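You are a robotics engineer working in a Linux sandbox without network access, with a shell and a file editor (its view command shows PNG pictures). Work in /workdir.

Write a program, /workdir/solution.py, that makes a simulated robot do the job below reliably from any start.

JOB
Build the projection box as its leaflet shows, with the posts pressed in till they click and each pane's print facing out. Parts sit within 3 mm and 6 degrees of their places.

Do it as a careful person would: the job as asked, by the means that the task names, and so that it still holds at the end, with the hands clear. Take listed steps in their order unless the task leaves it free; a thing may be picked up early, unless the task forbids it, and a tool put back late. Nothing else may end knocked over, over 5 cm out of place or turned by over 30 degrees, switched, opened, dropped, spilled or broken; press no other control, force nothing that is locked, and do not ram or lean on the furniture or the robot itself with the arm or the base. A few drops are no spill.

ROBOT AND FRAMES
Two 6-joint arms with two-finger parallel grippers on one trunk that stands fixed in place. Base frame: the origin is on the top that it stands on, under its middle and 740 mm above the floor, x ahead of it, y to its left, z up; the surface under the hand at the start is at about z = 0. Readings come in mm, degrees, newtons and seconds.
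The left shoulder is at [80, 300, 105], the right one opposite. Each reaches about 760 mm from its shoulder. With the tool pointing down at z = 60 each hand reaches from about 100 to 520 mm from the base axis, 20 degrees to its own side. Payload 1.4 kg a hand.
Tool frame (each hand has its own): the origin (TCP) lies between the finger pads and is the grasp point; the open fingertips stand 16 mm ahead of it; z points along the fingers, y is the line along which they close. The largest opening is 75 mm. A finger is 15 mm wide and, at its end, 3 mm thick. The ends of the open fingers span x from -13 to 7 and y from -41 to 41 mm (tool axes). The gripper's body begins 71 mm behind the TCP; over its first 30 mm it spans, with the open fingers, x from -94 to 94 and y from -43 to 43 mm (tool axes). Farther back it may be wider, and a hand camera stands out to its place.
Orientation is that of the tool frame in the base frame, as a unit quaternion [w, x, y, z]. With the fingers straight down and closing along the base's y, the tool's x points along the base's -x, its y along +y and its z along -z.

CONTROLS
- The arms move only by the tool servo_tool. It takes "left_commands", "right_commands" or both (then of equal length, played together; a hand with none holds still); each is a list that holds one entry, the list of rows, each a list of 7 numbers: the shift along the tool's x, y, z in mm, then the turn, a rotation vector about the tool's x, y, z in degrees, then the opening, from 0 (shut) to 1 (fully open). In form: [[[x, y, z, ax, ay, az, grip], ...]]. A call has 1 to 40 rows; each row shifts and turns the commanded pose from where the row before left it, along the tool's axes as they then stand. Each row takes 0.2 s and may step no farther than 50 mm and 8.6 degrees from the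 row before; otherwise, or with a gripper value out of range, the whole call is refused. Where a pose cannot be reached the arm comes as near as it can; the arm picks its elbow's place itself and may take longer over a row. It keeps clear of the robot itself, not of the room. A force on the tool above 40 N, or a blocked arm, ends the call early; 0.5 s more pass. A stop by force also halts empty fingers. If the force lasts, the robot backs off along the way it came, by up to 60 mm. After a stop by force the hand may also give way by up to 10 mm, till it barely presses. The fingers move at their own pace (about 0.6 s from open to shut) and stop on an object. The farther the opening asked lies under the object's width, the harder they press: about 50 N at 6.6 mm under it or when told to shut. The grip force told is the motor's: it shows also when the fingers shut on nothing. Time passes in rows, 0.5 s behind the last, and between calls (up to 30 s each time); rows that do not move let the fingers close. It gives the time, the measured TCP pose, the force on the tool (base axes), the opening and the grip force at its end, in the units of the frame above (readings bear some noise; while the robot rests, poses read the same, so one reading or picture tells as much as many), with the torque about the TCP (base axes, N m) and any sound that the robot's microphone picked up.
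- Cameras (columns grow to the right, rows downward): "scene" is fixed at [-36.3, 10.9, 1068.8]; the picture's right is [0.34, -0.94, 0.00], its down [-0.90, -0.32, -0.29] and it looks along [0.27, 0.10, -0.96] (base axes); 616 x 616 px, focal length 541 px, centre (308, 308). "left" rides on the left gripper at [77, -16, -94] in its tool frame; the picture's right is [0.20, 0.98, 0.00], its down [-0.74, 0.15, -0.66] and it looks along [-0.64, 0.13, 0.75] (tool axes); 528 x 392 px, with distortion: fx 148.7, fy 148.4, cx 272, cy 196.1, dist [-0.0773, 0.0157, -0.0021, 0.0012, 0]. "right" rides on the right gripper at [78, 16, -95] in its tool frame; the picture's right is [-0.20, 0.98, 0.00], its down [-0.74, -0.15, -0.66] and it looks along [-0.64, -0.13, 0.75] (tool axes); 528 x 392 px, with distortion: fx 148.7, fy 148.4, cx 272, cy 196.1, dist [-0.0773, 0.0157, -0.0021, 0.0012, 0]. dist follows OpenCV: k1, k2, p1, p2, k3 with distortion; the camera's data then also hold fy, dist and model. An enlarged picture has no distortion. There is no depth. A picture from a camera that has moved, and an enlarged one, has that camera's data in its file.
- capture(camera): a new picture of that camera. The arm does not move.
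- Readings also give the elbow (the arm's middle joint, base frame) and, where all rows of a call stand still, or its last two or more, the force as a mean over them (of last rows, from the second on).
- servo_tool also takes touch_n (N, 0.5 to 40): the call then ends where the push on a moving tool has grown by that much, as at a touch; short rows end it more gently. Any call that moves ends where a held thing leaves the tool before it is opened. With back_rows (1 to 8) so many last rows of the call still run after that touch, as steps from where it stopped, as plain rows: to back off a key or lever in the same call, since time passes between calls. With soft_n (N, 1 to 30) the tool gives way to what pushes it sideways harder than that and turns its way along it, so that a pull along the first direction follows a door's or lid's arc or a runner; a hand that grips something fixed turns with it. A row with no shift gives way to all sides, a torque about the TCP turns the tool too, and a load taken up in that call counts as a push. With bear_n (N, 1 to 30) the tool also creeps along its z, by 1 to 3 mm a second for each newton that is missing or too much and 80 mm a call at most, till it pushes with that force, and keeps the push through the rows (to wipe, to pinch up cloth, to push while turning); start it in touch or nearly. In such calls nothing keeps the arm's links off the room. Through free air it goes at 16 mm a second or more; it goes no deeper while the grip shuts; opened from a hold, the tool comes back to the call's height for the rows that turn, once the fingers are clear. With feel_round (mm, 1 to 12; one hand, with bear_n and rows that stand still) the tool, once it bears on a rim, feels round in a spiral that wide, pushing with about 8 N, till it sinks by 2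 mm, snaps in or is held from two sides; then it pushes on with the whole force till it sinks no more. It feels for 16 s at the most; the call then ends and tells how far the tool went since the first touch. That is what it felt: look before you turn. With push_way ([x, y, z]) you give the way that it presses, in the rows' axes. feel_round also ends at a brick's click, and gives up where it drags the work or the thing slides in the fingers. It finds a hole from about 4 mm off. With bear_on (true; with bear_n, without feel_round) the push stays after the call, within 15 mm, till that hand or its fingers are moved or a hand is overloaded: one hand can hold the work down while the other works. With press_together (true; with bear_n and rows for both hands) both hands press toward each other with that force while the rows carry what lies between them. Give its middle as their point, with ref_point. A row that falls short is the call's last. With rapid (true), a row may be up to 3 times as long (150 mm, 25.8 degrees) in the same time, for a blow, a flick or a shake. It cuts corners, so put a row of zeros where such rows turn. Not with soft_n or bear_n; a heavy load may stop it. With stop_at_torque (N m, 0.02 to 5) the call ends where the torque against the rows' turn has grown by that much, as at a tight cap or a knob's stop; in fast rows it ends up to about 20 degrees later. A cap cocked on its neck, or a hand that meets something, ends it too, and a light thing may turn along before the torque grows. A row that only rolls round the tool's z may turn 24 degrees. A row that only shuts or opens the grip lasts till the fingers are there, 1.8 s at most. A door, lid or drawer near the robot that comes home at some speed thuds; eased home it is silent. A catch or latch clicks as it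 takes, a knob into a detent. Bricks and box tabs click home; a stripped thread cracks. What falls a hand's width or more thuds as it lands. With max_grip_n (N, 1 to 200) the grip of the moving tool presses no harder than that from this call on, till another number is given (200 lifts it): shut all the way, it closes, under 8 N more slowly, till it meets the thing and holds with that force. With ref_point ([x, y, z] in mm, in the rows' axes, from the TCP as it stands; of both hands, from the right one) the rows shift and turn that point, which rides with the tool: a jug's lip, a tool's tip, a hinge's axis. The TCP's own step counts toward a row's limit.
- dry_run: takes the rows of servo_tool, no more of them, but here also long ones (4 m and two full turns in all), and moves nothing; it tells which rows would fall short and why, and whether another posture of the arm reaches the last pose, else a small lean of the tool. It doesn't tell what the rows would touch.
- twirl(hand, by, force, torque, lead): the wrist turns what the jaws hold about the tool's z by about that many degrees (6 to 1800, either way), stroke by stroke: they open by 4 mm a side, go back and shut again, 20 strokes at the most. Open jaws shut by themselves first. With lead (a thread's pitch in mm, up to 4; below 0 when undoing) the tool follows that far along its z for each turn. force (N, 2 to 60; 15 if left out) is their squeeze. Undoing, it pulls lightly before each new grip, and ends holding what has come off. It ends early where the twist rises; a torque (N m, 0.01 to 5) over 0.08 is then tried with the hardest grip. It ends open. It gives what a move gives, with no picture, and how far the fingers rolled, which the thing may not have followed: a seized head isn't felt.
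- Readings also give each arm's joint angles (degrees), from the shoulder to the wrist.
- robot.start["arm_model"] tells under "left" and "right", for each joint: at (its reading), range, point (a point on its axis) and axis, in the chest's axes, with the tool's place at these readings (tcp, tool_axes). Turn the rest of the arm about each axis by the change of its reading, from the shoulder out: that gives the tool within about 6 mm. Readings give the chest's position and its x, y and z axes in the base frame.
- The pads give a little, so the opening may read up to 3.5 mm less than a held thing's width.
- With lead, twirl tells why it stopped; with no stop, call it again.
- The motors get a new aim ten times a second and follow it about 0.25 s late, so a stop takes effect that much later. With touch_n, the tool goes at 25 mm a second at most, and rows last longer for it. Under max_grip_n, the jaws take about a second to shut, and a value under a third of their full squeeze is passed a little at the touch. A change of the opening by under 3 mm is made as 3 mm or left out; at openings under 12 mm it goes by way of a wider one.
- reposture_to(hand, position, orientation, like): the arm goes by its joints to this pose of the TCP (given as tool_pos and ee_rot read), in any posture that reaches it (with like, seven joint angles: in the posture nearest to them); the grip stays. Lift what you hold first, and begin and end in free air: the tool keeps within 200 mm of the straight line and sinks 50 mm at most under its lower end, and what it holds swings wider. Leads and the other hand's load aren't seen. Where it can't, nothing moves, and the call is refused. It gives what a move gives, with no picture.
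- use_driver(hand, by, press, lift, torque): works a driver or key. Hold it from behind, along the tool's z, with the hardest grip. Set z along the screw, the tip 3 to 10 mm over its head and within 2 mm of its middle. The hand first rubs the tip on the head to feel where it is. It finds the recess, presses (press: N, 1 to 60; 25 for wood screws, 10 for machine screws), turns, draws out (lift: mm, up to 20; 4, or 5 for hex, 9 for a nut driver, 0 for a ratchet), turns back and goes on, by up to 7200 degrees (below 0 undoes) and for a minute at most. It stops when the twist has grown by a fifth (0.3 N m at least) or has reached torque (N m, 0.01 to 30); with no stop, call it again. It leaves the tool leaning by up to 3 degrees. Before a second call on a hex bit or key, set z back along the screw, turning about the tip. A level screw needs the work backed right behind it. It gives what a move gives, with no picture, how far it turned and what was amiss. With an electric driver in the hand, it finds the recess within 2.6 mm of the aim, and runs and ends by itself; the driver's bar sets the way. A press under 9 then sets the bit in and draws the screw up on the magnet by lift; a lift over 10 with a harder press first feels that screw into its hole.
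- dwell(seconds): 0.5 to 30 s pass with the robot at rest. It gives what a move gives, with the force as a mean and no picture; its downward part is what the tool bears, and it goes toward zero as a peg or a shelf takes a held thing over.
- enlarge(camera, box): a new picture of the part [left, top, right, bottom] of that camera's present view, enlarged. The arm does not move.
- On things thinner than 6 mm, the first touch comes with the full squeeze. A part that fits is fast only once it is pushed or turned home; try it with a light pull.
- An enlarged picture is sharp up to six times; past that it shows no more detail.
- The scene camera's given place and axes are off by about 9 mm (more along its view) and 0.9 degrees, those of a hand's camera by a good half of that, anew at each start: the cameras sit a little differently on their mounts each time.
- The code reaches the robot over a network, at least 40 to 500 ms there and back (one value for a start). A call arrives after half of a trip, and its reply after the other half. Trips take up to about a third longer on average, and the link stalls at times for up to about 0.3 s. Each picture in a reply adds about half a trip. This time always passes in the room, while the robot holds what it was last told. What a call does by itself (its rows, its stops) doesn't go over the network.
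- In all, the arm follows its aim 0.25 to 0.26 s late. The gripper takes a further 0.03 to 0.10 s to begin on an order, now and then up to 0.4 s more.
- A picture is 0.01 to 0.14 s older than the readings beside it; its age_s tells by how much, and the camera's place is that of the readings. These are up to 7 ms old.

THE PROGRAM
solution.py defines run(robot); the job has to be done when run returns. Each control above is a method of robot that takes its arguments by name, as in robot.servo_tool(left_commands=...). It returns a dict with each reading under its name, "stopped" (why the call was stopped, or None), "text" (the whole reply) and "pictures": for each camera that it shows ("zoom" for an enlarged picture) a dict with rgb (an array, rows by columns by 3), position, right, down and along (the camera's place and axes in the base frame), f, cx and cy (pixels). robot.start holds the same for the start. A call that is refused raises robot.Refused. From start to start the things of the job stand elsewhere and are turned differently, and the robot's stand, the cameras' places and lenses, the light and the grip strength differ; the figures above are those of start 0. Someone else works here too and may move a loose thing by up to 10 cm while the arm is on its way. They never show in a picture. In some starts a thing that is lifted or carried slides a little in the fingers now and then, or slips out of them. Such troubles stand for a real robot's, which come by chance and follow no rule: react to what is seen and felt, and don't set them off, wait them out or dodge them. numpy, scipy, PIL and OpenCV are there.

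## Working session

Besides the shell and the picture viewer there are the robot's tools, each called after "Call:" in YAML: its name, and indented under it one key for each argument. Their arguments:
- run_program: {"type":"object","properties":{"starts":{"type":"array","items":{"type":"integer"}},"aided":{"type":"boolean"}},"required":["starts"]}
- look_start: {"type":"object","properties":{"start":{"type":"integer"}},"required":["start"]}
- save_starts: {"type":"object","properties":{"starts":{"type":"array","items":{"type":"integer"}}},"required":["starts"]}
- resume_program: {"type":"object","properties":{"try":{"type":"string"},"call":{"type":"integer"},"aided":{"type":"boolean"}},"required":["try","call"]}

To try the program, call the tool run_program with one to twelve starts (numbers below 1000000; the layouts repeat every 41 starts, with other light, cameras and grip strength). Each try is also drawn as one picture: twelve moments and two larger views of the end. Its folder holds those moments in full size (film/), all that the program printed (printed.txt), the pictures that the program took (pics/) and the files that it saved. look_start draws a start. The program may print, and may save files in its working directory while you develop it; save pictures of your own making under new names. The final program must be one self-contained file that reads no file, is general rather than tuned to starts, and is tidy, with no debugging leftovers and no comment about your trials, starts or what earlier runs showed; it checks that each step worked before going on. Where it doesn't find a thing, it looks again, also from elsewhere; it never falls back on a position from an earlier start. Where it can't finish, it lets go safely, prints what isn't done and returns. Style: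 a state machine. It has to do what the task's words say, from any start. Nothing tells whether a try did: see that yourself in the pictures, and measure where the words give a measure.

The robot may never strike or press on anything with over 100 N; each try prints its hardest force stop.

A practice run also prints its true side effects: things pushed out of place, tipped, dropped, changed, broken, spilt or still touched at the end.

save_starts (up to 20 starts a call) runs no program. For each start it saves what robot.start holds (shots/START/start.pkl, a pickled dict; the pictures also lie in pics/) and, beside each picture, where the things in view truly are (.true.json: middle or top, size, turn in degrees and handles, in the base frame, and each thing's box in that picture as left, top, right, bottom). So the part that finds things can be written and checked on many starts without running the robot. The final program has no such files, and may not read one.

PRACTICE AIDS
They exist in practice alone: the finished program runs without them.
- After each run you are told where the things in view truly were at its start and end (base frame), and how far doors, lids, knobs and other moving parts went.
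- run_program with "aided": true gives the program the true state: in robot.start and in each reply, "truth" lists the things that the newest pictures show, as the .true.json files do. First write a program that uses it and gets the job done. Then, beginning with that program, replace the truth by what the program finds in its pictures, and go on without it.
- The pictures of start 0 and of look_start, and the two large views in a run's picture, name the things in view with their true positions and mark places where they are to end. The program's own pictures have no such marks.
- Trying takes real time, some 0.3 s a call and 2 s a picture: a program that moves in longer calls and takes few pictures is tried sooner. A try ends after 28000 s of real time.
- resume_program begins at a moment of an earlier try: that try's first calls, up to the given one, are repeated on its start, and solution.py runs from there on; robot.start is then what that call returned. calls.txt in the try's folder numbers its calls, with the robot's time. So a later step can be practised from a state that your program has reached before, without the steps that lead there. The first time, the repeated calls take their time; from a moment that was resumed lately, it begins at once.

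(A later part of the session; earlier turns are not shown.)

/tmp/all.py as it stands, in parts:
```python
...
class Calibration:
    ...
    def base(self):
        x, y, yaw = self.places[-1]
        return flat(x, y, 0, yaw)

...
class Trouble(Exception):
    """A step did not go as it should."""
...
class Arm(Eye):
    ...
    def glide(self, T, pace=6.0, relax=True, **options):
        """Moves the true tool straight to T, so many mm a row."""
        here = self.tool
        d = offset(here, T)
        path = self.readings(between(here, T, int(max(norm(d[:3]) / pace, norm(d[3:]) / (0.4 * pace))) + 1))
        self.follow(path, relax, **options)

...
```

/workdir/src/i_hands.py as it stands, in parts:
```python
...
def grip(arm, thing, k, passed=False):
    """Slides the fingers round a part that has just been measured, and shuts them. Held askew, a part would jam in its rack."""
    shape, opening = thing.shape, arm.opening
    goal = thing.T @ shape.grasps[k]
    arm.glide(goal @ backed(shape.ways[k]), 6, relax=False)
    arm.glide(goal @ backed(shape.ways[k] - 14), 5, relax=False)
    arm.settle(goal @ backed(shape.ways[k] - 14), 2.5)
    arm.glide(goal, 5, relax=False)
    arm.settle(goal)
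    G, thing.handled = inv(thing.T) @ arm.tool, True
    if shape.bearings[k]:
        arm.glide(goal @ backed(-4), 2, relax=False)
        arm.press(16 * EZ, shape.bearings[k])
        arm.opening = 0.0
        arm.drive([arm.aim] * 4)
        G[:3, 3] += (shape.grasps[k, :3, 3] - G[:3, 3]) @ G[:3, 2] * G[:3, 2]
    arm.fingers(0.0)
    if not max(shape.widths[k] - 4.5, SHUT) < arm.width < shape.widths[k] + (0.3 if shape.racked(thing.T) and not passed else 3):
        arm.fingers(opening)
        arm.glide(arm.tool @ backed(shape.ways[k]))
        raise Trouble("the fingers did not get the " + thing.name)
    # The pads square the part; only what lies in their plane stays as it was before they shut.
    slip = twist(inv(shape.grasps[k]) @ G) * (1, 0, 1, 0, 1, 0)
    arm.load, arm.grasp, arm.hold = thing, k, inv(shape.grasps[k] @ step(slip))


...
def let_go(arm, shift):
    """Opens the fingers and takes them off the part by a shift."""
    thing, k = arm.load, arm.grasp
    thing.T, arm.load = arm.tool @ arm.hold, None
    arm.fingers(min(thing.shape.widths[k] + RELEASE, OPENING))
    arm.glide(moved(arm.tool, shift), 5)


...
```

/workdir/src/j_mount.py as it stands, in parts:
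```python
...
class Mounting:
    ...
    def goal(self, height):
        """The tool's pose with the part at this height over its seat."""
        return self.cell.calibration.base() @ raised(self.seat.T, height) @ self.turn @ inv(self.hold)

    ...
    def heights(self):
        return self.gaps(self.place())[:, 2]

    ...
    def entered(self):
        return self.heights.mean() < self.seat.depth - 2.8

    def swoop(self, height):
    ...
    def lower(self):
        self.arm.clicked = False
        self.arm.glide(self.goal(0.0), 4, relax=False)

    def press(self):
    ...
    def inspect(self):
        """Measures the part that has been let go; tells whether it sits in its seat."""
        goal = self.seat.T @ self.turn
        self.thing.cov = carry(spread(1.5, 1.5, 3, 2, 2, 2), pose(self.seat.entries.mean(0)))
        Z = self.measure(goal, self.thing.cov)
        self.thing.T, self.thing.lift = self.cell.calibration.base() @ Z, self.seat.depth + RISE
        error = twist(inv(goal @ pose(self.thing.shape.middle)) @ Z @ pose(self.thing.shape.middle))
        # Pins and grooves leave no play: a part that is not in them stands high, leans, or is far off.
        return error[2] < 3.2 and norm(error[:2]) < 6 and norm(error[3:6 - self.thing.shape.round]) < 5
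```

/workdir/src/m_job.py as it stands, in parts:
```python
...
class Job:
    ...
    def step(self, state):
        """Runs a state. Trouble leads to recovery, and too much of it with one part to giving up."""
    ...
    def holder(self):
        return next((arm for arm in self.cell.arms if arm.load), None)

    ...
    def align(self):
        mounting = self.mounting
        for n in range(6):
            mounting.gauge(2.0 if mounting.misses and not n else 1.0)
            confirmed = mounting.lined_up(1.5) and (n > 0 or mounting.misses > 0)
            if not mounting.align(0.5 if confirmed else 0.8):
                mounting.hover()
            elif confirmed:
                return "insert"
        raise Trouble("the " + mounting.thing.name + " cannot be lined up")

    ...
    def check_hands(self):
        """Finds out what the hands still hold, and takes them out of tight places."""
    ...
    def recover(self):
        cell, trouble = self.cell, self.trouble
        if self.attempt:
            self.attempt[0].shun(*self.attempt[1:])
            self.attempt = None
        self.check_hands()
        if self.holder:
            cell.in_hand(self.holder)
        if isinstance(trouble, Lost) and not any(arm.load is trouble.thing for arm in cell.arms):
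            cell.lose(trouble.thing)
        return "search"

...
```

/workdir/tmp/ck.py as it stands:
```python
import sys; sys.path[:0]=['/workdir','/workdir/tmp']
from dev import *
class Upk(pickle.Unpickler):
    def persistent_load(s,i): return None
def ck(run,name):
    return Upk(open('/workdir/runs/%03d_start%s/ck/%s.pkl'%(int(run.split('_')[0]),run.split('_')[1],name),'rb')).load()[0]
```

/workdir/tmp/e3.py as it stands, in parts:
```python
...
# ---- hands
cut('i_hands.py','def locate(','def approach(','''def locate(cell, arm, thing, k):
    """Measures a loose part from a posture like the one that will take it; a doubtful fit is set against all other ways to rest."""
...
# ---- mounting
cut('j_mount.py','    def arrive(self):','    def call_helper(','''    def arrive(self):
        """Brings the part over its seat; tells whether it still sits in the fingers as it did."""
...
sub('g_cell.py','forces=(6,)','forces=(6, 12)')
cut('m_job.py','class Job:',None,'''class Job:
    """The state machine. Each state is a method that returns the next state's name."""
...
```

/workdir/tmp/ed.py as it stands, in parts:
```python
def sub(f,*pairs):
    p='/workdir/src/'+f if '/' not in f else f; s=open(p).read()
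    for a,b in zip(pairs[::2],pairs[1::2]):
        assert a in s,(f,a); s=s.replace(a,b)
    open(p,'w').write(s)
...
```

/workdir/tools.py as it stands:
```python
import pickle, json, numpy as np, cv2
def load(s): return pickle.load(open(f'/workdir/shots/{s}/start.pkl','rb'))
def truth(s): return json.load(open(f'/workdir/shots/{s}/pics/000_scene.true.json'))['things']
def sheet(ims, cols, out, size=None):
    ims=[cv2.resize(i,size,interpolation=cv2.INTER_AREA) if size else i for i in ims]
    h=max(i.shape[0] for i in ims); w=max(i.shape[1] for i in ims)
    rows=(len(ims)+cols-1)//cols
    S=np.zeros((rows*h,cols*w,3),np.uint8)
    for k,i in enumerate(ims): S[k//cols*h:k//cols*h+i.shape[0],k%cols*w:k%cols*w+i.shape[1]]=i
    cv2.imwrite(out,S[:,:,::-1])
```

```bash
cd /workdir && cp -r src src_bak_050 && cat tmp/ed.py && cat > tmp/e1.py <<'EOF'
from ed import *
sub("i_hands.py", """    arm.load, arm.grasp, arm.hold = thing, k, inv(shape.grasps[k] @ step(slip))
""", """    arm.load, arm.grasp, arm.hold, arm.clicked = thing, k, inv(shape.grasps[k] @ step(slip)), False
""")
sub("j_mount.py", """        self.arm.clicked = False
        self.arm.glide(self.goal(0.0), 4, relax=False)
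""", """        self.arm.glide(self.goal(0.0), 4, relax=False)
""", """        return self.heights.mean() < self.seat.depth - 2.8
""", """        return self.arm.clicked or self.heights.mean() < self.seat.depth - 2.8
""", """        self.thing.T, self.thing.lift = self.cell.calibration.base() @ Z, self.seat.depth + RISE
""", """        self.thing.T = self.cell.calibration.base() @ Z
""")
sub("m_job.py", """        mounting = self.mounting
        let_go(mounting.arm, mounting.thing.shape.rises[mounting.arm.grasp] * EZ)
        if not (mounting.seat.clicks or mounting.inspect() or mounting.inspect()):
            raise Trouble("the " + mounting.thing.name + " does not sit in its place")
        mounting.thing.seat, mounting.seat.thing = mounting.seat.T @ mounting.turn, mounting.thing
""", """        mounting, thing = self.mounting, self.mounting.thing
        thing.lift = self.seat.depth + RISE
        try:
            let_go(mounting.arm, thing.shape.rises[mounting.arm.grasp] * EZ)
        except Trouble:
            self.check_hands()
        if not (self.seat.clicks or mounting.inspect() or mounting.inspect()):
            raise Trouble("the " + thing.name + " does not sit in its place")
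        thing.seat, self.seat.thing = self.seat.T @ mounting.turn, thing
""", """        cell, trouble = self.cell, self.trouble
        if self.attempt:
""", """        cell, trouble = self.cell, self.trouble
        if self.holder and self.holder.clicked and self.seat.clicks:
            return "release"
        if self.attempt:
""")
EOF
cd tmp && python e1.py; cd ..; cat src/h_find.py; cat src/e_space.py
```

```text
def sub(f,*pairs):
    p='/workdir/src/'+f if '/' not in f else f; s=open(p).read()
    for a,b in zip(pairs[::2],pairs[1::2]):
        assert a in s,(f,a); s=s.replace(a,b)
    open(p,'w').write(s)
def cut(f,start,end,new):
    p='/workdir/src/'+f if '/' not in f else f; s=open(p).read(); a=s.index(start); b=s.index(end,a) if end else len(s)
    open(p,'w').write(s[:a]+new+s[b:])


# ----------------------------------------------------------------------------- finding things

WORKTOP = np.array([(40, -780), (720, 780)])
CERTAIN, SURE, LIKELY = 0.85, 0.76, 0.6
AREAS = [(300, 420), (300, -380), (300, 0), (150, 550), (470, 480), (150, 170), (470, 120), (150, -170), (450, -200), (200, -580)]


def colour_match(picture, tints, marks, X, shifts=np.zeros((1, 3))):
    """How well the picture has a shape's colours, for each shift of each of its poses X in the camera's frame."""
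    total = 1.0
    for kind, points in marks:
        uv = picture.project(apply(X, points) + shifts[:, None, None])
        u, v = np.moveaxis(np.clip(np.round(uv), 0, picture.size - 1).astype(int), -1, 0)
        total = total * ((tints[kind][v, u] * picture.holds(uv, 0)).mean(-1) + 0.1)
    return total ** (1 / len(marks)) - 0.1


def guesses(cell, eye, picture, thing):
    """Yields, place by place and the best first, resting poses that would put a thing's colours where the picture has them."""
    shape, C = thing.shape, eye.camera
    kinds = {kind for kind, _ in shape.marks}
    alike = [(t, T) for t, T in cell.standing([thing]) if t is cell.leaflet or kinds & {kind for kind, _ in t.shape.marks}]
    covers = sum((t.shape.solid.at(T) for t, T in alike), cell.body(eye, 1.0) if DARK in kinds else Boxes())
    free = picture.uncovered(covers.grown(3).at(inv(C)))
    tints = {kind: picture.tint(kind) * free for kind in kinds}
    poses, scores, labels = [np.zeros((0, 4, 4))], [np.zeros(0)], [np.zeros(0)]
    for (kind, points), (n, rests) in itertools.product(shape.marks, enumerate(shape.rests)):
        rays = picture.rays(np.argwhere(tints[kind] > 0.4)[:, ::-1]) @ C[:3, :3].T
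        rays, anchors = rays[rays[:, 2] < -0.1], apply(rests, points[:1])[:, 0]
        places = C[:3, 3] + rays * (anchors[0, 2] - C[2, 3]) / rays[:, 2:]
        places = places[((places[:, :2] > WORKTOP[0]) & (places[:, :2] < WORKTOP[1])).all(1)]
        places = RANDOM.permutation(places[np.unique(np.round(places[:, :2] / 3), axis=0, return_index=True)[1]])[:2500]
        score = colour_match(picture, tints, shape.marks, inv(C) @ moved(rests, -anchors), places @ C[:3, :3])
        where, which = np.nonzero(score > max(0.25, 0.5 * score.max(initial=0)))
        poses.append(moved(rests[which], places[where] - anchors[which]))
        scores.append(score[where, which] + 0.05 * (n == 0))
        labels.append(1000 * n + which)
    order = np.argsort(-np.concatenate(scores))
    poses, scores, labels = (np.concatenate(v)[order] for v in (poses, scores, labels))
    middles = apply(poses, shape.middle[None])[:, 0]
    left = np.ones(len(poses), bool)
    for twin, T in alike:
        left &= (twin.name != thing.name) | (norm((middles - apply(T, shape.middle))[:, :2]) > 30)
    while left.any():
        near = left & (norm((middles - middles[left.argmax()])[:, :2]) < 15 + 0.15 * np.ptp(shape.corners, axis=0).max())
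        good = np.flatnonzero(near & (scores > 0.7 * scores[left.argmax()]))
        yield scores[good[0]], poses[np.sort(good[np.unique(labels[good], return_index=True)[1]])[:40]]
        left &= ~near


def spot(cell, eye, picture, thing):
    """The best fit of a thing that rests anywhere in a camera's view, or None. A mere likeness is kept as a hint."""
    shape, C, best, shake = thing.shape, eye.camera, None, eye.doubt()[3:, 3:].trace() / 3
    twins = [apply(T, shape.middle) for twin, T in cell.standing([thing]) if twin.name == thing.name]
    model, screens = cell.model_of(thing), cell.screens(eye, cell.parts_of(thing))
    for likeness, poses in itertools.islice(guesses(cell, eye, picture, thing), 4):
        X = inv(C) @ poses
        if thing.last_seen is None and likeness > 0.6:
            thing.last_seen = poses[0]
        if in_view(model, picture, X[0], screens) < 0.35:
            continue
        depth = np.r_[inv(X[0])[:3, 3] - shape.middle, 0, 0, 0] * DEG
        cov = shape.leeway(poses[0]) + shake * carry(spread(0, 1) + np.outer(depth, depth), pose(shape.middle))
        close = eye.shoot(apply(X, shape.corners).reshape(-1, 3), 8)
        found = fit(model, [close], X, cov, screens + shape.rack(poses[0], C), tries=500)
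        if found.score > LIKELY - 0.1:
            T = shape.grounded(C @ found.X, C[:3, 3]) if shape.racked(C @ found.X) and eye is not cell.scene else C @ found.X
            found = max(found, fit(model, [close], [inv(C) @ T], cov, screens + shape.rack(T, C)), key=lambda f: f.score)
        found.score *= min(in_view(model, close, found.X, screens) / 0.65, 1)
        found.score -= (0.04 if thing.handled else shape.tumble) * (tilt_of(C @ found.X) > 30)
        if eye is cell.scene:
            found.X = inv(C) @ shape.grounded(C @ found.X, C[:3, 3])
        found.X = inv(C) @ shape.levelled(C @ found.X)
        middle = apply(C @ found.X, shape.middle)
        colours = colour_match(close, {kind: close.tint(kind) for kind, _ in shape.marks}, shape.marks, found.X[None])
        if found.score > (best.score if best else LIKELY) and colours > 0.3 and all(norm(middle - twin) > 30 for twin in twins):
            best = found
        if best and best.score > SURE:
            break
    return best


def look_for(cell, eye, things, least=LIKELY):
    """Notes the places of those of the things that a camera sees from where it is."""
    things, absent = [thing for thing in things if cell.trusts(eye, thing)], set()
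    picture = eye.shoot() if things else None
    for thing in things:
        found = None if thing.name in absent else spot(cell, eye, picture, thing)
        if found is None or found.score < least:
            absent.add(thing.name)
            continue
        thing.T, thing.lift = eye.camera @ found.X, LIFT
        thing.cov = thing.shape.leeway(thing.T) if thing.shape.racked(thing.T) else found.error() + carry(spread(6, 1.5), pose(thing.shape.middle))
        thing.first_seen = thing.T if thing.first_seen is None else thing.first_seen
        if thing is cell.base:
            cell.calibration.new_place(thing.T)


def staleness(rays, earlier):
    """The cost of looking along much the same lines as before."""
    return sum(3 * np.exp(-12 * norm(rays - ray) ** 2) for ray in earlier)


def crowding(rays, twins):
    """The cost of looking at a place with twins, given by their offsets from it, in front of it or behind it."""
    twins = twins[(norm(twins) > 30) & (norm(twins) < 135)]
    aside = abs(np.cross(unit(rays * (1, 1, 0))[:, None], twins)[..., 2]).min(1, initial=99)
    return np.clip((42 - aside) / 3, 0, 4)


def search_for(cell, things):
    """Looks for things from where the cameras are, then where they were last and beside their twins, then all over the worktop."""
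    def still():
        return [thing for thing in things if thing.T is None]

    for eye in [cell.scene] + cell.arms:
        look_for(cell, eye, still())
    tried, lines = np.zeros((0, 2)), []
    while still() and len(tried) < 24:
        twins = cell.twins(still())
        leads = [thing.last_seen[:2, 3] for thing in still() if thing.last_seen is not None] + list(twins[:, :2])
        places = np.array(leads + AREAS)
        near = norm(places[:, None] - tried) < 45
        n = np.argmin(near.sum(1) + 1.5 * (np.arange(len(places)) >= len(leads)))
        (x, y), earlier = places[n], [lines[k] for k in np.flatnonzero(near[n])]
        arm = cell.arms[bool(y < 0) ^ bool(len(earlier) % 2 and abs(y) < 280)]
        arm = cell.other(arm) if arm.load else arm
        points = np.array(spots((x - 70, x + 70), (y - 70, y + 70), (10, 100)))
        with contextlib.suppress(Trouble):
            cell.park(cell.other(arm))
            cell.travel(arm, cell.viewpoint(arm, points, 380, lambda rays: 4 * np.maximum(rays[:, 2] + 0.75, 0)
                                            + staleness(rays, earlier) + crowding(rays, twins - (x, y, 0))))
            for eye in (arm, cell.scene):
                look_for(cell, eye, still())
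        tried = np.r_[tried, [(x, y)]]
        lines.append(unit(points.mean(0) - arm.camera[:3, 3]))


def tie_scene(cell):
    """Brings what the fixed camera has found into the frame of the calibrated arms. Tells whether the base stood still meanwhile."""
    found = cell.trusts(cell.scene, cell.base) and spot(cell, cell.scene, cell.scene.shoot(), cell.base)
    if not found:
        return True
    B = cell.scene.camera @ found.X
    if norm(offset(cell.base.T, B)[[0, 1, 5]]) > 5:
        return False
    shift = cell.calibration.base() @ inv(flat(B[0, 3], B[1, 3], 0, yaw_of(B)))
    cell.scene.mounted, cell.slack = shift @ cell.scene.mounted, cell.slack / 2
    for thing in cell.things:
        thing.T = None if thing.T is None else shift @ thing.T
    return True


# ----------------------------------------------------------------------------- room for the arms

LINK_RADII = np.array([45, 42, 42, 42, 42, 45, 38, 38, 38, 38, 38, 45, 45, 48, 36, 38], float)
FINGER_ROWS = (((-10, -3.5, 3), 12, 4), ((-19, -9, 2), 2, 5.5), ((-29, -15, -1), -12, 8), ((-43, -23, -4), -28, 11),
               ((-82, -57, -32, -8), -52, 16))
TIPS = 18
CLUTTER = 28.0
THICKER = np.array([0, 0, 0, 9.0])


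def hand_spheres(side, width):
    """Spheres (x, y, z, radius) in the tool's frame that cover fingers, gripper and camera; the fingertips come first."""
    fingers = [(x, s * (width / 2 + r), z, r) for xs, z, r in FINGER_ROWS for x in xs for s in (-1, 1)]
    body = [(x, y, -83, 22) for x in (-78, -45, -12) for y in (-26, 0, 26)] + [(-44, 0, z, 35) for z in (-110, -138)]
    camera = [(0, 0, -124, 14), (28, -7 * side, -122, 14), (55, -12 * side, -118, 14), (87, -18 * side, -107, 23)]
    return np.array(fingers + body + camera, float)


def placed(spheres, T):
    centres = apply(T, spheres[:, :3])
    return np.concatenate([centres, np.broadcast_to(spheres[:, 3:], centres.shape[:-1] + (1,))], -1)


def link_spheres(side, q):
    """Spheres that cover the upper arm, the forearm, and the wrist with the motor that stands out from it."""
    shoulder, elbow, wrist, centre = np.moveaxis(chain(side, q)[1], -2, 0)
    forearm = about(2, -side * q[..., 0]) @ about(1, q[..., 1] + q[..., 2] - 90)
    kink, out = elbow + forearm @ (45.0, 0, 60), forearm @ about(1, q[..., 3] - 90) @ EX
    centres = np.stack([shoulder + (elbow - shoulder) * t for t in np.linspace(0, 1, 6)]
                       + [kink + (wrist - kink) * t for t in np.linspace(0, 1, 6)]
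                       + [(wrist + centre) / 2, centre, (wrist + centre) / 2 + 52 * out, centre + 54 * out], -2)
    return np.concatenate([centres, np.broadcast_to(LINK_RADII[:, None], centres.shape[:-1] + (1,))], -1)


def gap_between(a, b):
    """The least gap between two sets of spheres, or between stacks of such sets."""
    A, B = a[..., :3].astype(np.float32), b[..., :3].astype(np.float32)
    squares = (A * A).sum(-1)[..., :, None] + (B * B).sum(-1)[..., None, :] - 2 * A @ np.swapaxes(B, -1, -2)
    return (np.sqrt(np.maximum(squares, 0)) - a[..., :, None, 3].astype(np.float32) - b[..., None, :, 3].astype(np.float32)).min((-1, -2))


def own_gap(links, hand):
    """How far hand and wrist keep from their own arm."""
    return np.minimum(gap_between(np.concatenate([links[..., 11:, :], hand], -2), links[..., :5, :]) - 8,
                      gap_between(hand, links[..., 5:10, :]) + 5)


def cubes(spheres, scale=0.8):
    return Boxes(pose(spheres[:, :3]), scale * spheres[:, 3:] * np.ones(3))


def tightness(value, least, scale):
    return np.where(value > least, 2.0 * np.exp(-(np.maximum(value, least) - least) / scale), np.inf)


class Space:
    """What one arm, with what it holds, can run into: boxes, the other arm's spheres, the table, low clutter and itself."""

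    def __init__(self, side, calibration, boxes, other, width, load=np.zeros((0, 4)), floor=CLUTTER):
        self.side, self.calibration, self.boxes, self.other, self.floor = side, calibration, boxes, other, floor
        self.hand = np.r_[hand_spheres(side, width), load]
        self.bare = len(self.hand) - len(load)

    def clearance(self, q):
        q = np.nan_to_num(q, nan=90.0)
        links, hand = link_spheres(self.side, q), placed(self.hand, self.calibration.tool(self.side, q))
        spheres = np.concatenate([links[..., 3:, :], hand], -2)
        low = hand[..., 2] - hand[..., 3]
        gaps = [(self.boxes.distance(spheres[..., :3]) - spheres[..., 3]).min(-1), own_gap(links, hand),
                low[..., :TIPS].min(-1) - self.floor, low[..., TIPS:self.bare].min(-1) - CLUTTER,
                low[..., self.bare:].min(-1, initial=999) - self.floor, (links[..., 5:, 2] - links[..., 5:, 3]).min(-1) - CLUTTER]
        if len(self.other):
            gaps.append(gap_between(np.concatenate([links[..., 3:, :] + THICKER, hand], -2), self.other))
        return np.min(gaps, 0)


class Router:
    """Finds a way between two postures that keeps a margin, except near its ends."""

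    WEIGHTS = np.array([7.0, 7.0, 6.0, 4.5, 3.5, 2.2])

    def __init__(self, space, start, goal, margin=25.0):
        self.space, self.ends, self.margin = space, np.array([start, goal]), margin
        self.slack = np.minimum(space.clearance(self.ends), margin) - 1.5

    def length(self, a, b):
        return norm((b - a) * self.WEIGHTS)

    def free(self, a, b):
        """How far the straight way from a to b is free, as a fraction."""
        t = np.linspace(0, 1, int(self.length(a, b) / 14) + 2)
        q = a + (b - a) * t[:, None]
        need = np.minimum((self.slack + 0.12 * self.length(q[:, None], self.ends)).min(1), self.margin)
        bad = self.space.clearance(q) < need
        return t[max(bad.argmax() - 2, 0)] if bad.any() else 1.0

    def route(self, tries=400):
        start, goal = self.ends
        if self.free(start, goal) == 1:
            return [goal]
        trees = [([start], [-1]), ([goal], [-1])]
        for k in range(tries):
            if k % 3:
                q = self.ends[k % 2] + RANDOM.normal(size=6) * RANDOM.choice((60, 150, 300)) / self.WEIGHTS
            else:
                q = start + (goal - start) * RANDOM.random() + (0, -20, -20, 0, 0, 0) + RANDOM.normal(size=6) * 100 / self.WEIGHTS
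            q = np.clip(q, np.maximum(LIMITS[:, 0] + 4, (-110, -60, 10, -80, 10, -114)), LIMITS[:, 1] - 4)
            for turn, (nodes, parents) in enumerate(trees[::1 if k % 2 else -1]):
                near = int(self.length(np.array(nodes), q).argmin())
                part = self.free(nodes[near], q)
                if part == 0:
                    break
                q = nodes[near] + (q - nodes[near]) * part
                nodes.append(q)
                parents.append(near)
                if turn == 1 and part == 1:
                    return self.shortened(self.branch(*trees[0])[::-1] + self.branch(*trees[1])[1:])[1:]
        return None

    @staticmethod
    def branch(nodes, parents):
        k, path = len(nodes) - 1, []
        while k >= 0:
            path.append(nodes[k])
            k = parents[k]
        return path

    def shortened(self, path):
        for _ in range(25):
            if len(path) > 2:
                i, j = np.sort(RANDOM.choice(len(path) - 1, 2, replace=False))
                a, b = (path[k] + (path[k + 1] - path[k]) * RANDOM.random() for k in (i, j))
                if self.free(a, b) == 1:
                    path = path[:i + 1] + [a, b] + path[j + 1:]
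        short, k = [path[0]], 0
        while k < len(path) - 1:
            k = next((j for j in range(len(path) - 1, k + 1, -1) if self.free(path[k], path[j]) == 1), k + 1)
            short.append(path[k])
        return short
```

```bash
cd /workdir && grep -n "top" runs/050_start305/log.txt | head -60 | cut -c1-220; cat tmp/p_drop.py; cat tmp/t5.py
```

```text
12:  4    0.0  spot scene top None
42: 27   53.4   fit029 spot s top share 0.90 n 587 moved [ -8.8  -0.4 -13.3  -0.2  -7.5  -4.6] d 1169 12.2s
43: 27   53.4   fit030 spot s top share 0.90 n 587 moved [-0. -0. -0.  0.  0.  0.] d 1169 10.8s
44: 27   53.4  spot scene top 0.90 (-17 -15 -5, 0 0)
593:500 1237.6   plan top ([('l', 39, 9)], 3.8)
595:505 1273.1   fit191 sight l top share 0.90 n 384 moved [-2.4 -3.3  6.3 -0.6  0.5  0. ] d 211 1.7s
597:505 1273.1   plan top ([('l', 39, 9)], 4.0)
599:508 1278.3   fit192 sight l top share 0.88 n 469 moved [ 1.1 -0.7  0.1 -0.2 -0.7 -0. ] d 158 2.9s
602:516 1292.8   fit193 in_hand l top share 0.84 n 425 moved [-0.1  0.3  1.2  0.   0.4 -0.2] d 116 4.7s
604:516 1292.8   plan top ([('l', 39, 9)], 0.8)
606:519 1304.4   fit194 in_hand l top share 0.85 n 428 moved [-0.   0.1 -0.   0.1  0.1 -0. ] d 116 2.8s
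611:524 1318.0   fit198 over_base r top share 0.92 n 583 moved [ 2.6  0.9  0.5 -0.3 -0.3 -0. ] d 241 2.6s
617:528 1340.8   fit200 over_base r top share 0.89 n 553 moved [-0.3  1.1  1.   0.4  0.1 -0.1] d 253 5.7s
626:533 1356.6   fit202 over_base r top share 0.88 n 518 moved [ 0.2 -0.5 -0.1  0.  -0.1 -0. ] d 258 5.3s
641:542 1378.4   fit204 over_base r top share 0.87 n 517 moved [-0.7  0.2 -0.1  0.1  0.2  0.1] d 258 4.3s
654:552 1405.8   fit207 over_base r top share 0.92 n 621 moved [ 0.  -2.  -1.   0.2  0.3 -0.2] d 275 3.7s
659:554 1405.8   fit209 over_base r top share 0.93 n 617 moved [ 0.  0. -0.  0.  0. -0.] d 275 5.8s
678:567 1445.3   fit211 over_base r top share 0.94 n 617 moved [ 0.2 -0.  -0.1  0.2 -0.1 -0. ] d 275 5.2s
687:572 1459.9   fit213 over_base r top share 0.93 n 624 moved [ 1.3 -0.6  0.3 -0.1 -0.1 -0.2] d 273 5.3s
694:575 1471.4   fit215 over_base r top share 0.94 n 616 moved [-0.7 -0.  -0.2 -0.   0.1  0.1] d 274 1.2s
709:584 1491.9   fit217 over_base r top share 0.93 n 611 moved [-0.8  0.6 -0.   0.2 -0.   0.2] d 275 4.0s
718:589 1506.1   fit219 over_base r top share 0.94 n 622 moved [ 1.2 -0.6 -0.1 -0.1 -0.  -0.2] d 274 1.5s
730:595 1526.0 PRINT Setback in the state 'back_off': the top does not go in
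733:598 1530.8   fit220 in_hand l top share 0.83 n 423 moved [ 0.1  0.1 -0.4  0.5 -0.2  0.1] d 117 2.9s
736:598 1530.8   plan top ([('l', 39, 9)], 3.4)
738:601 1536.6   fit221 in_hand l top share 0.84 n 426 moved [-0.  0.  0.  0. -0.  0.] d 117 1.5s
743:606 1544.8   fit225 over_base r top share 0.91 n 616 moved [ 2.2 -0.8 -0.1 -0.1  0.2 -0.3] d 264 1.8s
749:610 1563.9   fit227 over_base r top share 0.94 n 648 moved [-0.7  0.9  1.   0.3 -0.1  0.2] d 278 1.1s
758:615 1578.8   fit229 over_base r top share 0.92 n 642 moved [-0.1 -0.3 -0.1 -0.   0.   0. ] d 283 1.4s
771:622 1596.0   fit231 over_base r top share 0.92 n 638 moved [-0.6  0.7  0.1  0.2  0.1  0.1] d 284 2.5s
787:635 1628.0   fit234 over_base r top share 0.87 n 548 moved [ 1.5  2.1  0.4 -0.  -0.1  0.1] d 320 1.7s
792:637 1628.0   fit236 over_base r top share 0.87 n 557 moved [ 0.1 -0.  -0.1  0.  -0.   0. ] d 320 3.4s
800:641 1661.3   fit238 over_base r top share 0.89 n 534 moved [ 0.5 -0.1  0.5  0.   0.  -0.1] d 321 1.5s
823:658 1698.3   fit240 over_base r top share 0.86 n 534 moved [-0.5 -0.  -0.3  0.1  0.   0.1] d 322 1.6s
833:664 1715.6   fit242 over_base r top share 0.86 n 553 moved [ 0.6 -0.1  0.2  0.1 -0.  -0.1] d 319 1.5s
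854:679 1747.9   fit244 over_base r top share 0.87 n 548 moved [-0.6  0.1 -0.1  0.1  0.   0.1] d 320 1.8s
864:685 1767.0   fit246 over_base r top share 0.87 n 537 moved [ 0.2 -0.2 -0.1 -0.1 -0.   0. ] d 322 1.6s
876:691 1788.9 PRINT Setback in the state 'back_off': the top does not go in
879:694 1793.7   fit247 in_hand l top share 0.82 n 426 moved [ 0.1  0.1 -0.5  0.6 -0.1  0.1] d 117 1.2s
882:694 1793.7   plan top ([('l', 39, 9)], 5.9)
884:697 1798.9   fit248 in_hand l top share 0.84 n 425 moved [-0.   0.   0.   0.1  0.  -0. ] d 117 1.2s
889:702 1807.0   fit252 over_base r top share 0.88 n 527 moved [ 1.5 -0.5 -0.4  0.   0.4 -0.6] d 249 1.9s
895:706 1830.4   fit254 over_base r top share 0.93 n 592 moved [-0.8  0.8  0.8  0.  -0.1  0.5] d 259 1.5s
911:718 1859.6   fit256 over_base r top share 0.94 n 618 moved [-0.8 -0.1  0.2 -0.1 -0.   0.2] d 264 1.5s
942:741 1906.7   fit258 over_base r top share 0.90 n 815 moved [ 0.7  0.   1.3 -0.   0.5 -0.2] d 270 2.1s
import __main__
def _install(job,cell,which,share):
    old=Job.carry
    def carry(self):
        t=self.plan.thing; arm=self.holder
        if t.name in which and not getattr(t,'dropped',0):
            t.dropped=1; T=cell.place_of(t); B=cell.calibration.base()
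            for f in (share,share*.7,share*.4,0):
                G=moved(T,np.r_[(B[:2,3]-T[:2,3])*f,50],RANDOM.normal(size=3)*12)
                try: cell.travel(arm,arm.readings(G@inv(arm.hold))); break
                except Trouble: pass
            log('DROP at',cell.place_of(t)[:3,3].round())
            arm.fingers(arm.width+12); arm.fingers(0.0)
        return old(self)
    Job.carry=carry
from ck import *
job=ck(sys.argv[1],sys.argv[2]); cell=job.cell; th=job.parts_for(job.seat)[0]; shape=th.shape; T=th.T
print(apply(T,shape.middle).round(),T[:3,2].round(2),cell.calibration.places[-1], 'in base', apply(inv(cell.calibration.base())@T,shape.middle).round())
P=Planner(cell,th,2.0)
for arm in cell.arms:
    c=P.pick_costs(arm); print(arm.name,np.flatnonzero(np.isfinite(c)),c[np.isfinite(c)].round(1))
    tools=[raised(T,h)@shape.grasps for h in (0,th.lift)]+[T@shape.grasps@backed((shape.ways+STAND_OFF)*f) for f in (.5,1)]
    q=arm.readings(np.stack(tools,1)); r=room(q).min(1); rows=[]
    for k in np.flatnonzero(r>0):
        raw=hand_spheres(arm.side,shape.widths[k]+P.spare); out=[]; worst=99
        hand=placed(raw,np.stack(tools,1)[k]); L=link_spheres(arm.side,q[k])
        for name,b in [(t.name,t.shape.solid.at(U)) for t,U in cell.standing([th])]+[('stand',cell.stand),('fence',cell.fence())]:
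            d=(b.distance(hand[...,:3])-hand[...,3]).min(0)
            if d.min()<3: out.append('%s %d %s'%(name,d.min(),raw[d.argmin()].round().astype(int))); worst=min(worst,d.min())
        low=(hand[...,2]-hand[...,3]).min(0); own=own_gap(L,hand).min()
        worst=min(worst,own,low[:TIPS].min(),low[TIPS:].min()-CLUTTER)
        rows.append((worst,k,'w%d pitch %d room %d own %d tips %d body %d'%(shape.widths[k],np.arccos(-tools[0][k,2,2])/DEG,r[k],own,low[:TIPS].min(),low[TIPS:].min()),out))
    for row in sorted(rows,reverse=True)[:6]: print('  ',round(row[0]),*row[1:])
```

```bash
cd /workdir && sed -n 604,660p runs/050_start305/log.txt | cut -c1-240; ls runs/050_start305/fits | sed -n 195,203p; cat tmp/fs.py
```

```text
516 1292.8   plan top ([('l', 39, 9)], 0.8)
516 1292.8 STATE present (real 2459 s)
519 1304.4   fit194 in_hand l top share 0.85 n 428 moved [-0.   0.1 -0.   0.1  0.1 -0. ] d 116 2.8s
519 1304.4   fit195 base_in l  share 0.00 n 0 moved [0. 0. 0. 0. 0. 0.] d 279 1.8s
519 1304.4   arrive True gaps [-0.9  0.9 52.9] rot [-0.9  0.1 -0. ] F [ 0.  0. -1.] w 55.4
522 1318.0   fit196 base_in r  share 0.92 n 976 moved [ 1.6 -0.6  0.3 -0.1 -0.2  0.1] d 340 16.6s
524 1318.0   fit197 base_in r  share 0.90 n 1924 moved [ 0.8 -0.2  0.3 -0.1 -0.1  0. ] d 340 22.5s
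524 1318.0   fit198 over_base r top share 0.92 n 583 moved [ 2.6  0.9  0.5 -0.3 -0.3 -0. ] d 241 2.6s
524 1318.0   over_base right [ 1.7  1.8 53.4] [-1.3 -0.2 -0. ] sig [1.3 1.1 0.7 0.3 0.3 0.3]
524 1318.0   gauge  gaps [ 1.7  1.8 53.4] rot [-1.3 -0.2 -0. ] F [ 0.  0. -1.] w 55.4
526 1340.8   hover  gaps [ 0.3 -0.2 24.3] rot [ 0.5 -0.3 -0. ] F [ 1. -1. -1.] w 55.4
526 1340.8 STATE align (real 2559 s)
528 1340.8   fit199 base_in r  share 0.91 n 1558 moved [ 0.8 -0.1  0.3 -0.  -0.1  0. ] d 340 28.7s
528 1340.8   fit200 over_base r top share 0.89 n 553 moved [-0.3  1.1  1.   0.4  0.1 -0.1] d 253 5.7s
528 1340.8   over_base right [ 0.   0.9 25.3] [ 1.  -0.2 -0.1] sig [1.4 1.1 0.8 0.3 0.3 0.3]
528 1340.8   gauge  gaps [ 0.   0.9 25.3] rot [ 1.  -0.2 -0.1] F [ 1. -1. -1.] w 55.4
529 1353.3     nudge [ 0.    0.96  0.64  0.   -0.13  0.  ] [-0.08  1.17  0.98 -0.04 -0.07 -0.05]
530 1355.0     nudge [ 0.   -0.27  0.   -0.32 -0.21  0.  ] [ 0.05  0.03 -0.01 -0.37 -0.01  0.01]
531 1356.6     nudge [ 0.   -0.32  0.    0.   -0.2   0.  ] [-0.01 -0.01 -0.    0.01 -0.23  0.05]
531 1356.6   align True gaps [ 0.1 -0.2 16.2] rot [-0.8  0.1 -0.1] F [ 1.  0. -0.] w 55.4
531 1356.6   align    landing [[0.1, 0.5], [0.2, 0.4], [0.1, 0.4], [0.2, 0.3]]
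533 1356.6   fit201 base_in r  share 0.92 n 1361 moved [ 0.7 -0.   0.2 -0.  -0.1  0. ] d 340 22.2s
533 1356.6   fit202 over_base r top share 0.88 n 518 moved [ 0.2 -0.5 -0.1  0.  -0.1 -0. ] d 258 5.3s
533 1356.6   over_base right [ 0.3 -0.7 16.1] [-0.8 -0.  -0.1] sig [1.4 1.1 0.9 0.3 0.3 0.3]
533 1356.6   gauge  gaps [ 0.3 -0.7 16.1] rot [-0.8 -0.  -0.1] F [ 1.  0. -0.] w 55.4
534 1369.0     nudge [ 0.   -0.36  0.    0.    0.15  0.  ] [-0.07 -0.3   0.08 -0.08  0.3  -0.04]
535 1370.6     nudge [ 0.    0.    0.    0.   -0.19  0.  ] [-0.01  0.01  0.    0.03 -0.14 -0.  ]
535 1370.6   align True gaps [-0.4 -0.8 17.1] rot [-0.5 -0.  -0.1] F [ 1. -1.  0.] w 55.4
535 1370.6   align    landing [[-0.3, 0.0], [-0.2, -0.0], [-0.3, -0.1], [-0.2, -0.1]]
535 1370.6 STATE insert (real 2656 s)
536 1372.4   peck False gaps [ 0.4 -0.5 14.8] rot [-1.3  0.1 -0.2] F [-5.  4.  4.] w 55.4
537 1374.3   press left 3.0 [277.  130.2 132.9] [0. 0. 9.] False
537 1374.3   coax False gaps [ 0.5 -0.5 14.9] rot [-1.2  0.2 -0.2] F [0. 0. 9.] w 55.4
537 1374.3 STATE back_off (real 2662 s)
540 1378.4   back_off  gaps [ 0.7 -0.6 16.2] rot [-1.1  0.1 -0.2] F [ 1.  0. -0.] w 55.4
540 1378.4 STATE align (real 2668 s)
542 1378.4   fit203 base_in r  share 0.92 n 1352 moved [ 0.8  0.   0.2 -0.  -0.1 -0. ] d 340 27.2s
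542 1378.4   fit204 over_base r top share 0.87 n 517 moved [-0.7  0.2 -0.1  0.1  0.2  0.1] d 258 4.3s
542 1378.4   over_base right [-0.  -0.4 16.1] [-0.9  0.2 -0.1] sig [1.4 1.1 1.  0.3 0.3 0.3]
542 1378.4   gauge  gaps [-0.  -0.4 16.1] rot [-0.9  0.2 -0.1] F [ 1.  0. -0.] w 55.4
542 1378.4   align True gaps [-0.  -0.4 16.1] rot [-0.9  0.2 -0.1] F [ 1.  0. -0.] w 55.4
542 1378.4   align    landing [[-0.0, 0.3], [0.1, 0.3], [-0.0, 0.2], [0.1, 0.1]]
542 1378.4 STATE insert (real 2703 s)
543 1392.5   peck False gaps [-0.2 -0.2 14.7] rot [-1.4  0.3 -0. ] F [-4.  3.  4.] w 55.4
544 1394.4   press left 3.0 [277.7 131.2 132.9] [-0.  0.  7.] False
544 1394.4   coax False gaps [-0.7 -0.1 14.9] rot [-1.3  0.4 -0. ] F [-0.  0.  7.] w 55.4
544 1394.4 STATE back_off (real 2719 s)
547 1398.6   back_off  gaps [ 0.1 -0.1 15.8] rot [-1.2  0.2 -0.1] F [ 1.  0. -1.] w 55.4
550 1405.8   fit205 base_in r  share 0.94 n 719 moved [ 0.1 -0.3  0.5  0.   0.   0.2] d 355 5.5s
552 1405.8   fit206 base_in r  share 0.94 n 1511 moved [ 0.1 -0.1  0.1  0.   0.   0.1] d 355 21.3s
552 1405.8   fit207 over_base r top share 0.92 n 621 moved [ 0.  -2.  -1.   0.2  0.3 -0.2] d 275 3.7s
552 1405.8   over_base right [ 0.1 -2.1 14.8] [-1.   0.5 -0.3] sig [1.8 0.3 1.  0.3 0.3 0.3]
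552 1405.8   gauge  gaps [ 0.1 -2.1 14.8] rot [-1.   0.5 -0.3] F [ 1.  0. -1.] w 55.4
552 1405.8 STATE align (real 2777 s)
554 1405.8   fit208 base_in r  share 0.94 n 1505 moved [ 0.2  0.   0.1  0.  -0.   0.1] d 355 15.4s
554 1405.8   fit209 over_base r top share 0.93 n 617 moved [ 0.  0. -0.  0.  0. -0.] d 275 5.8s
554 1405.8   over_base right [ 0.2 -2.1 14.8] [-1.   0.5 -0.3] sig [1.8 0.3 1.  0.3 0.3 0.3]
098.jpg
098.pkl
099.jpg
099.pkl
100.jpg
100.pkl
101.jpg
101.pkl
102.jpg
import sys,cv2,glob,numpy as np
sys.path.insert(0,'/workdir')
from tools import sheet
r,s=sys.argv[1].split('_'); d='/workdir/runs/%03d_start%s'%(int(r),s); ims=[]
for k in sys.argv[2:]:
    im=cv2.imread(d+'/fits/%03d.jpg'%int(k.rstrip('ab')))[:,:,::-1]
    parts=[im[:,i:i+792] for i in range(0,im.shape[1],792)]
    ims+=parts[:1] if k.endswith('a') else parts[-1:] if k.endswith('b') else parts
sheet(ims,2 if len(ims)<=4 else 3,'/workdir/tmp/v.png',(720,535) if len(ims)<=4 else (528,392))
```

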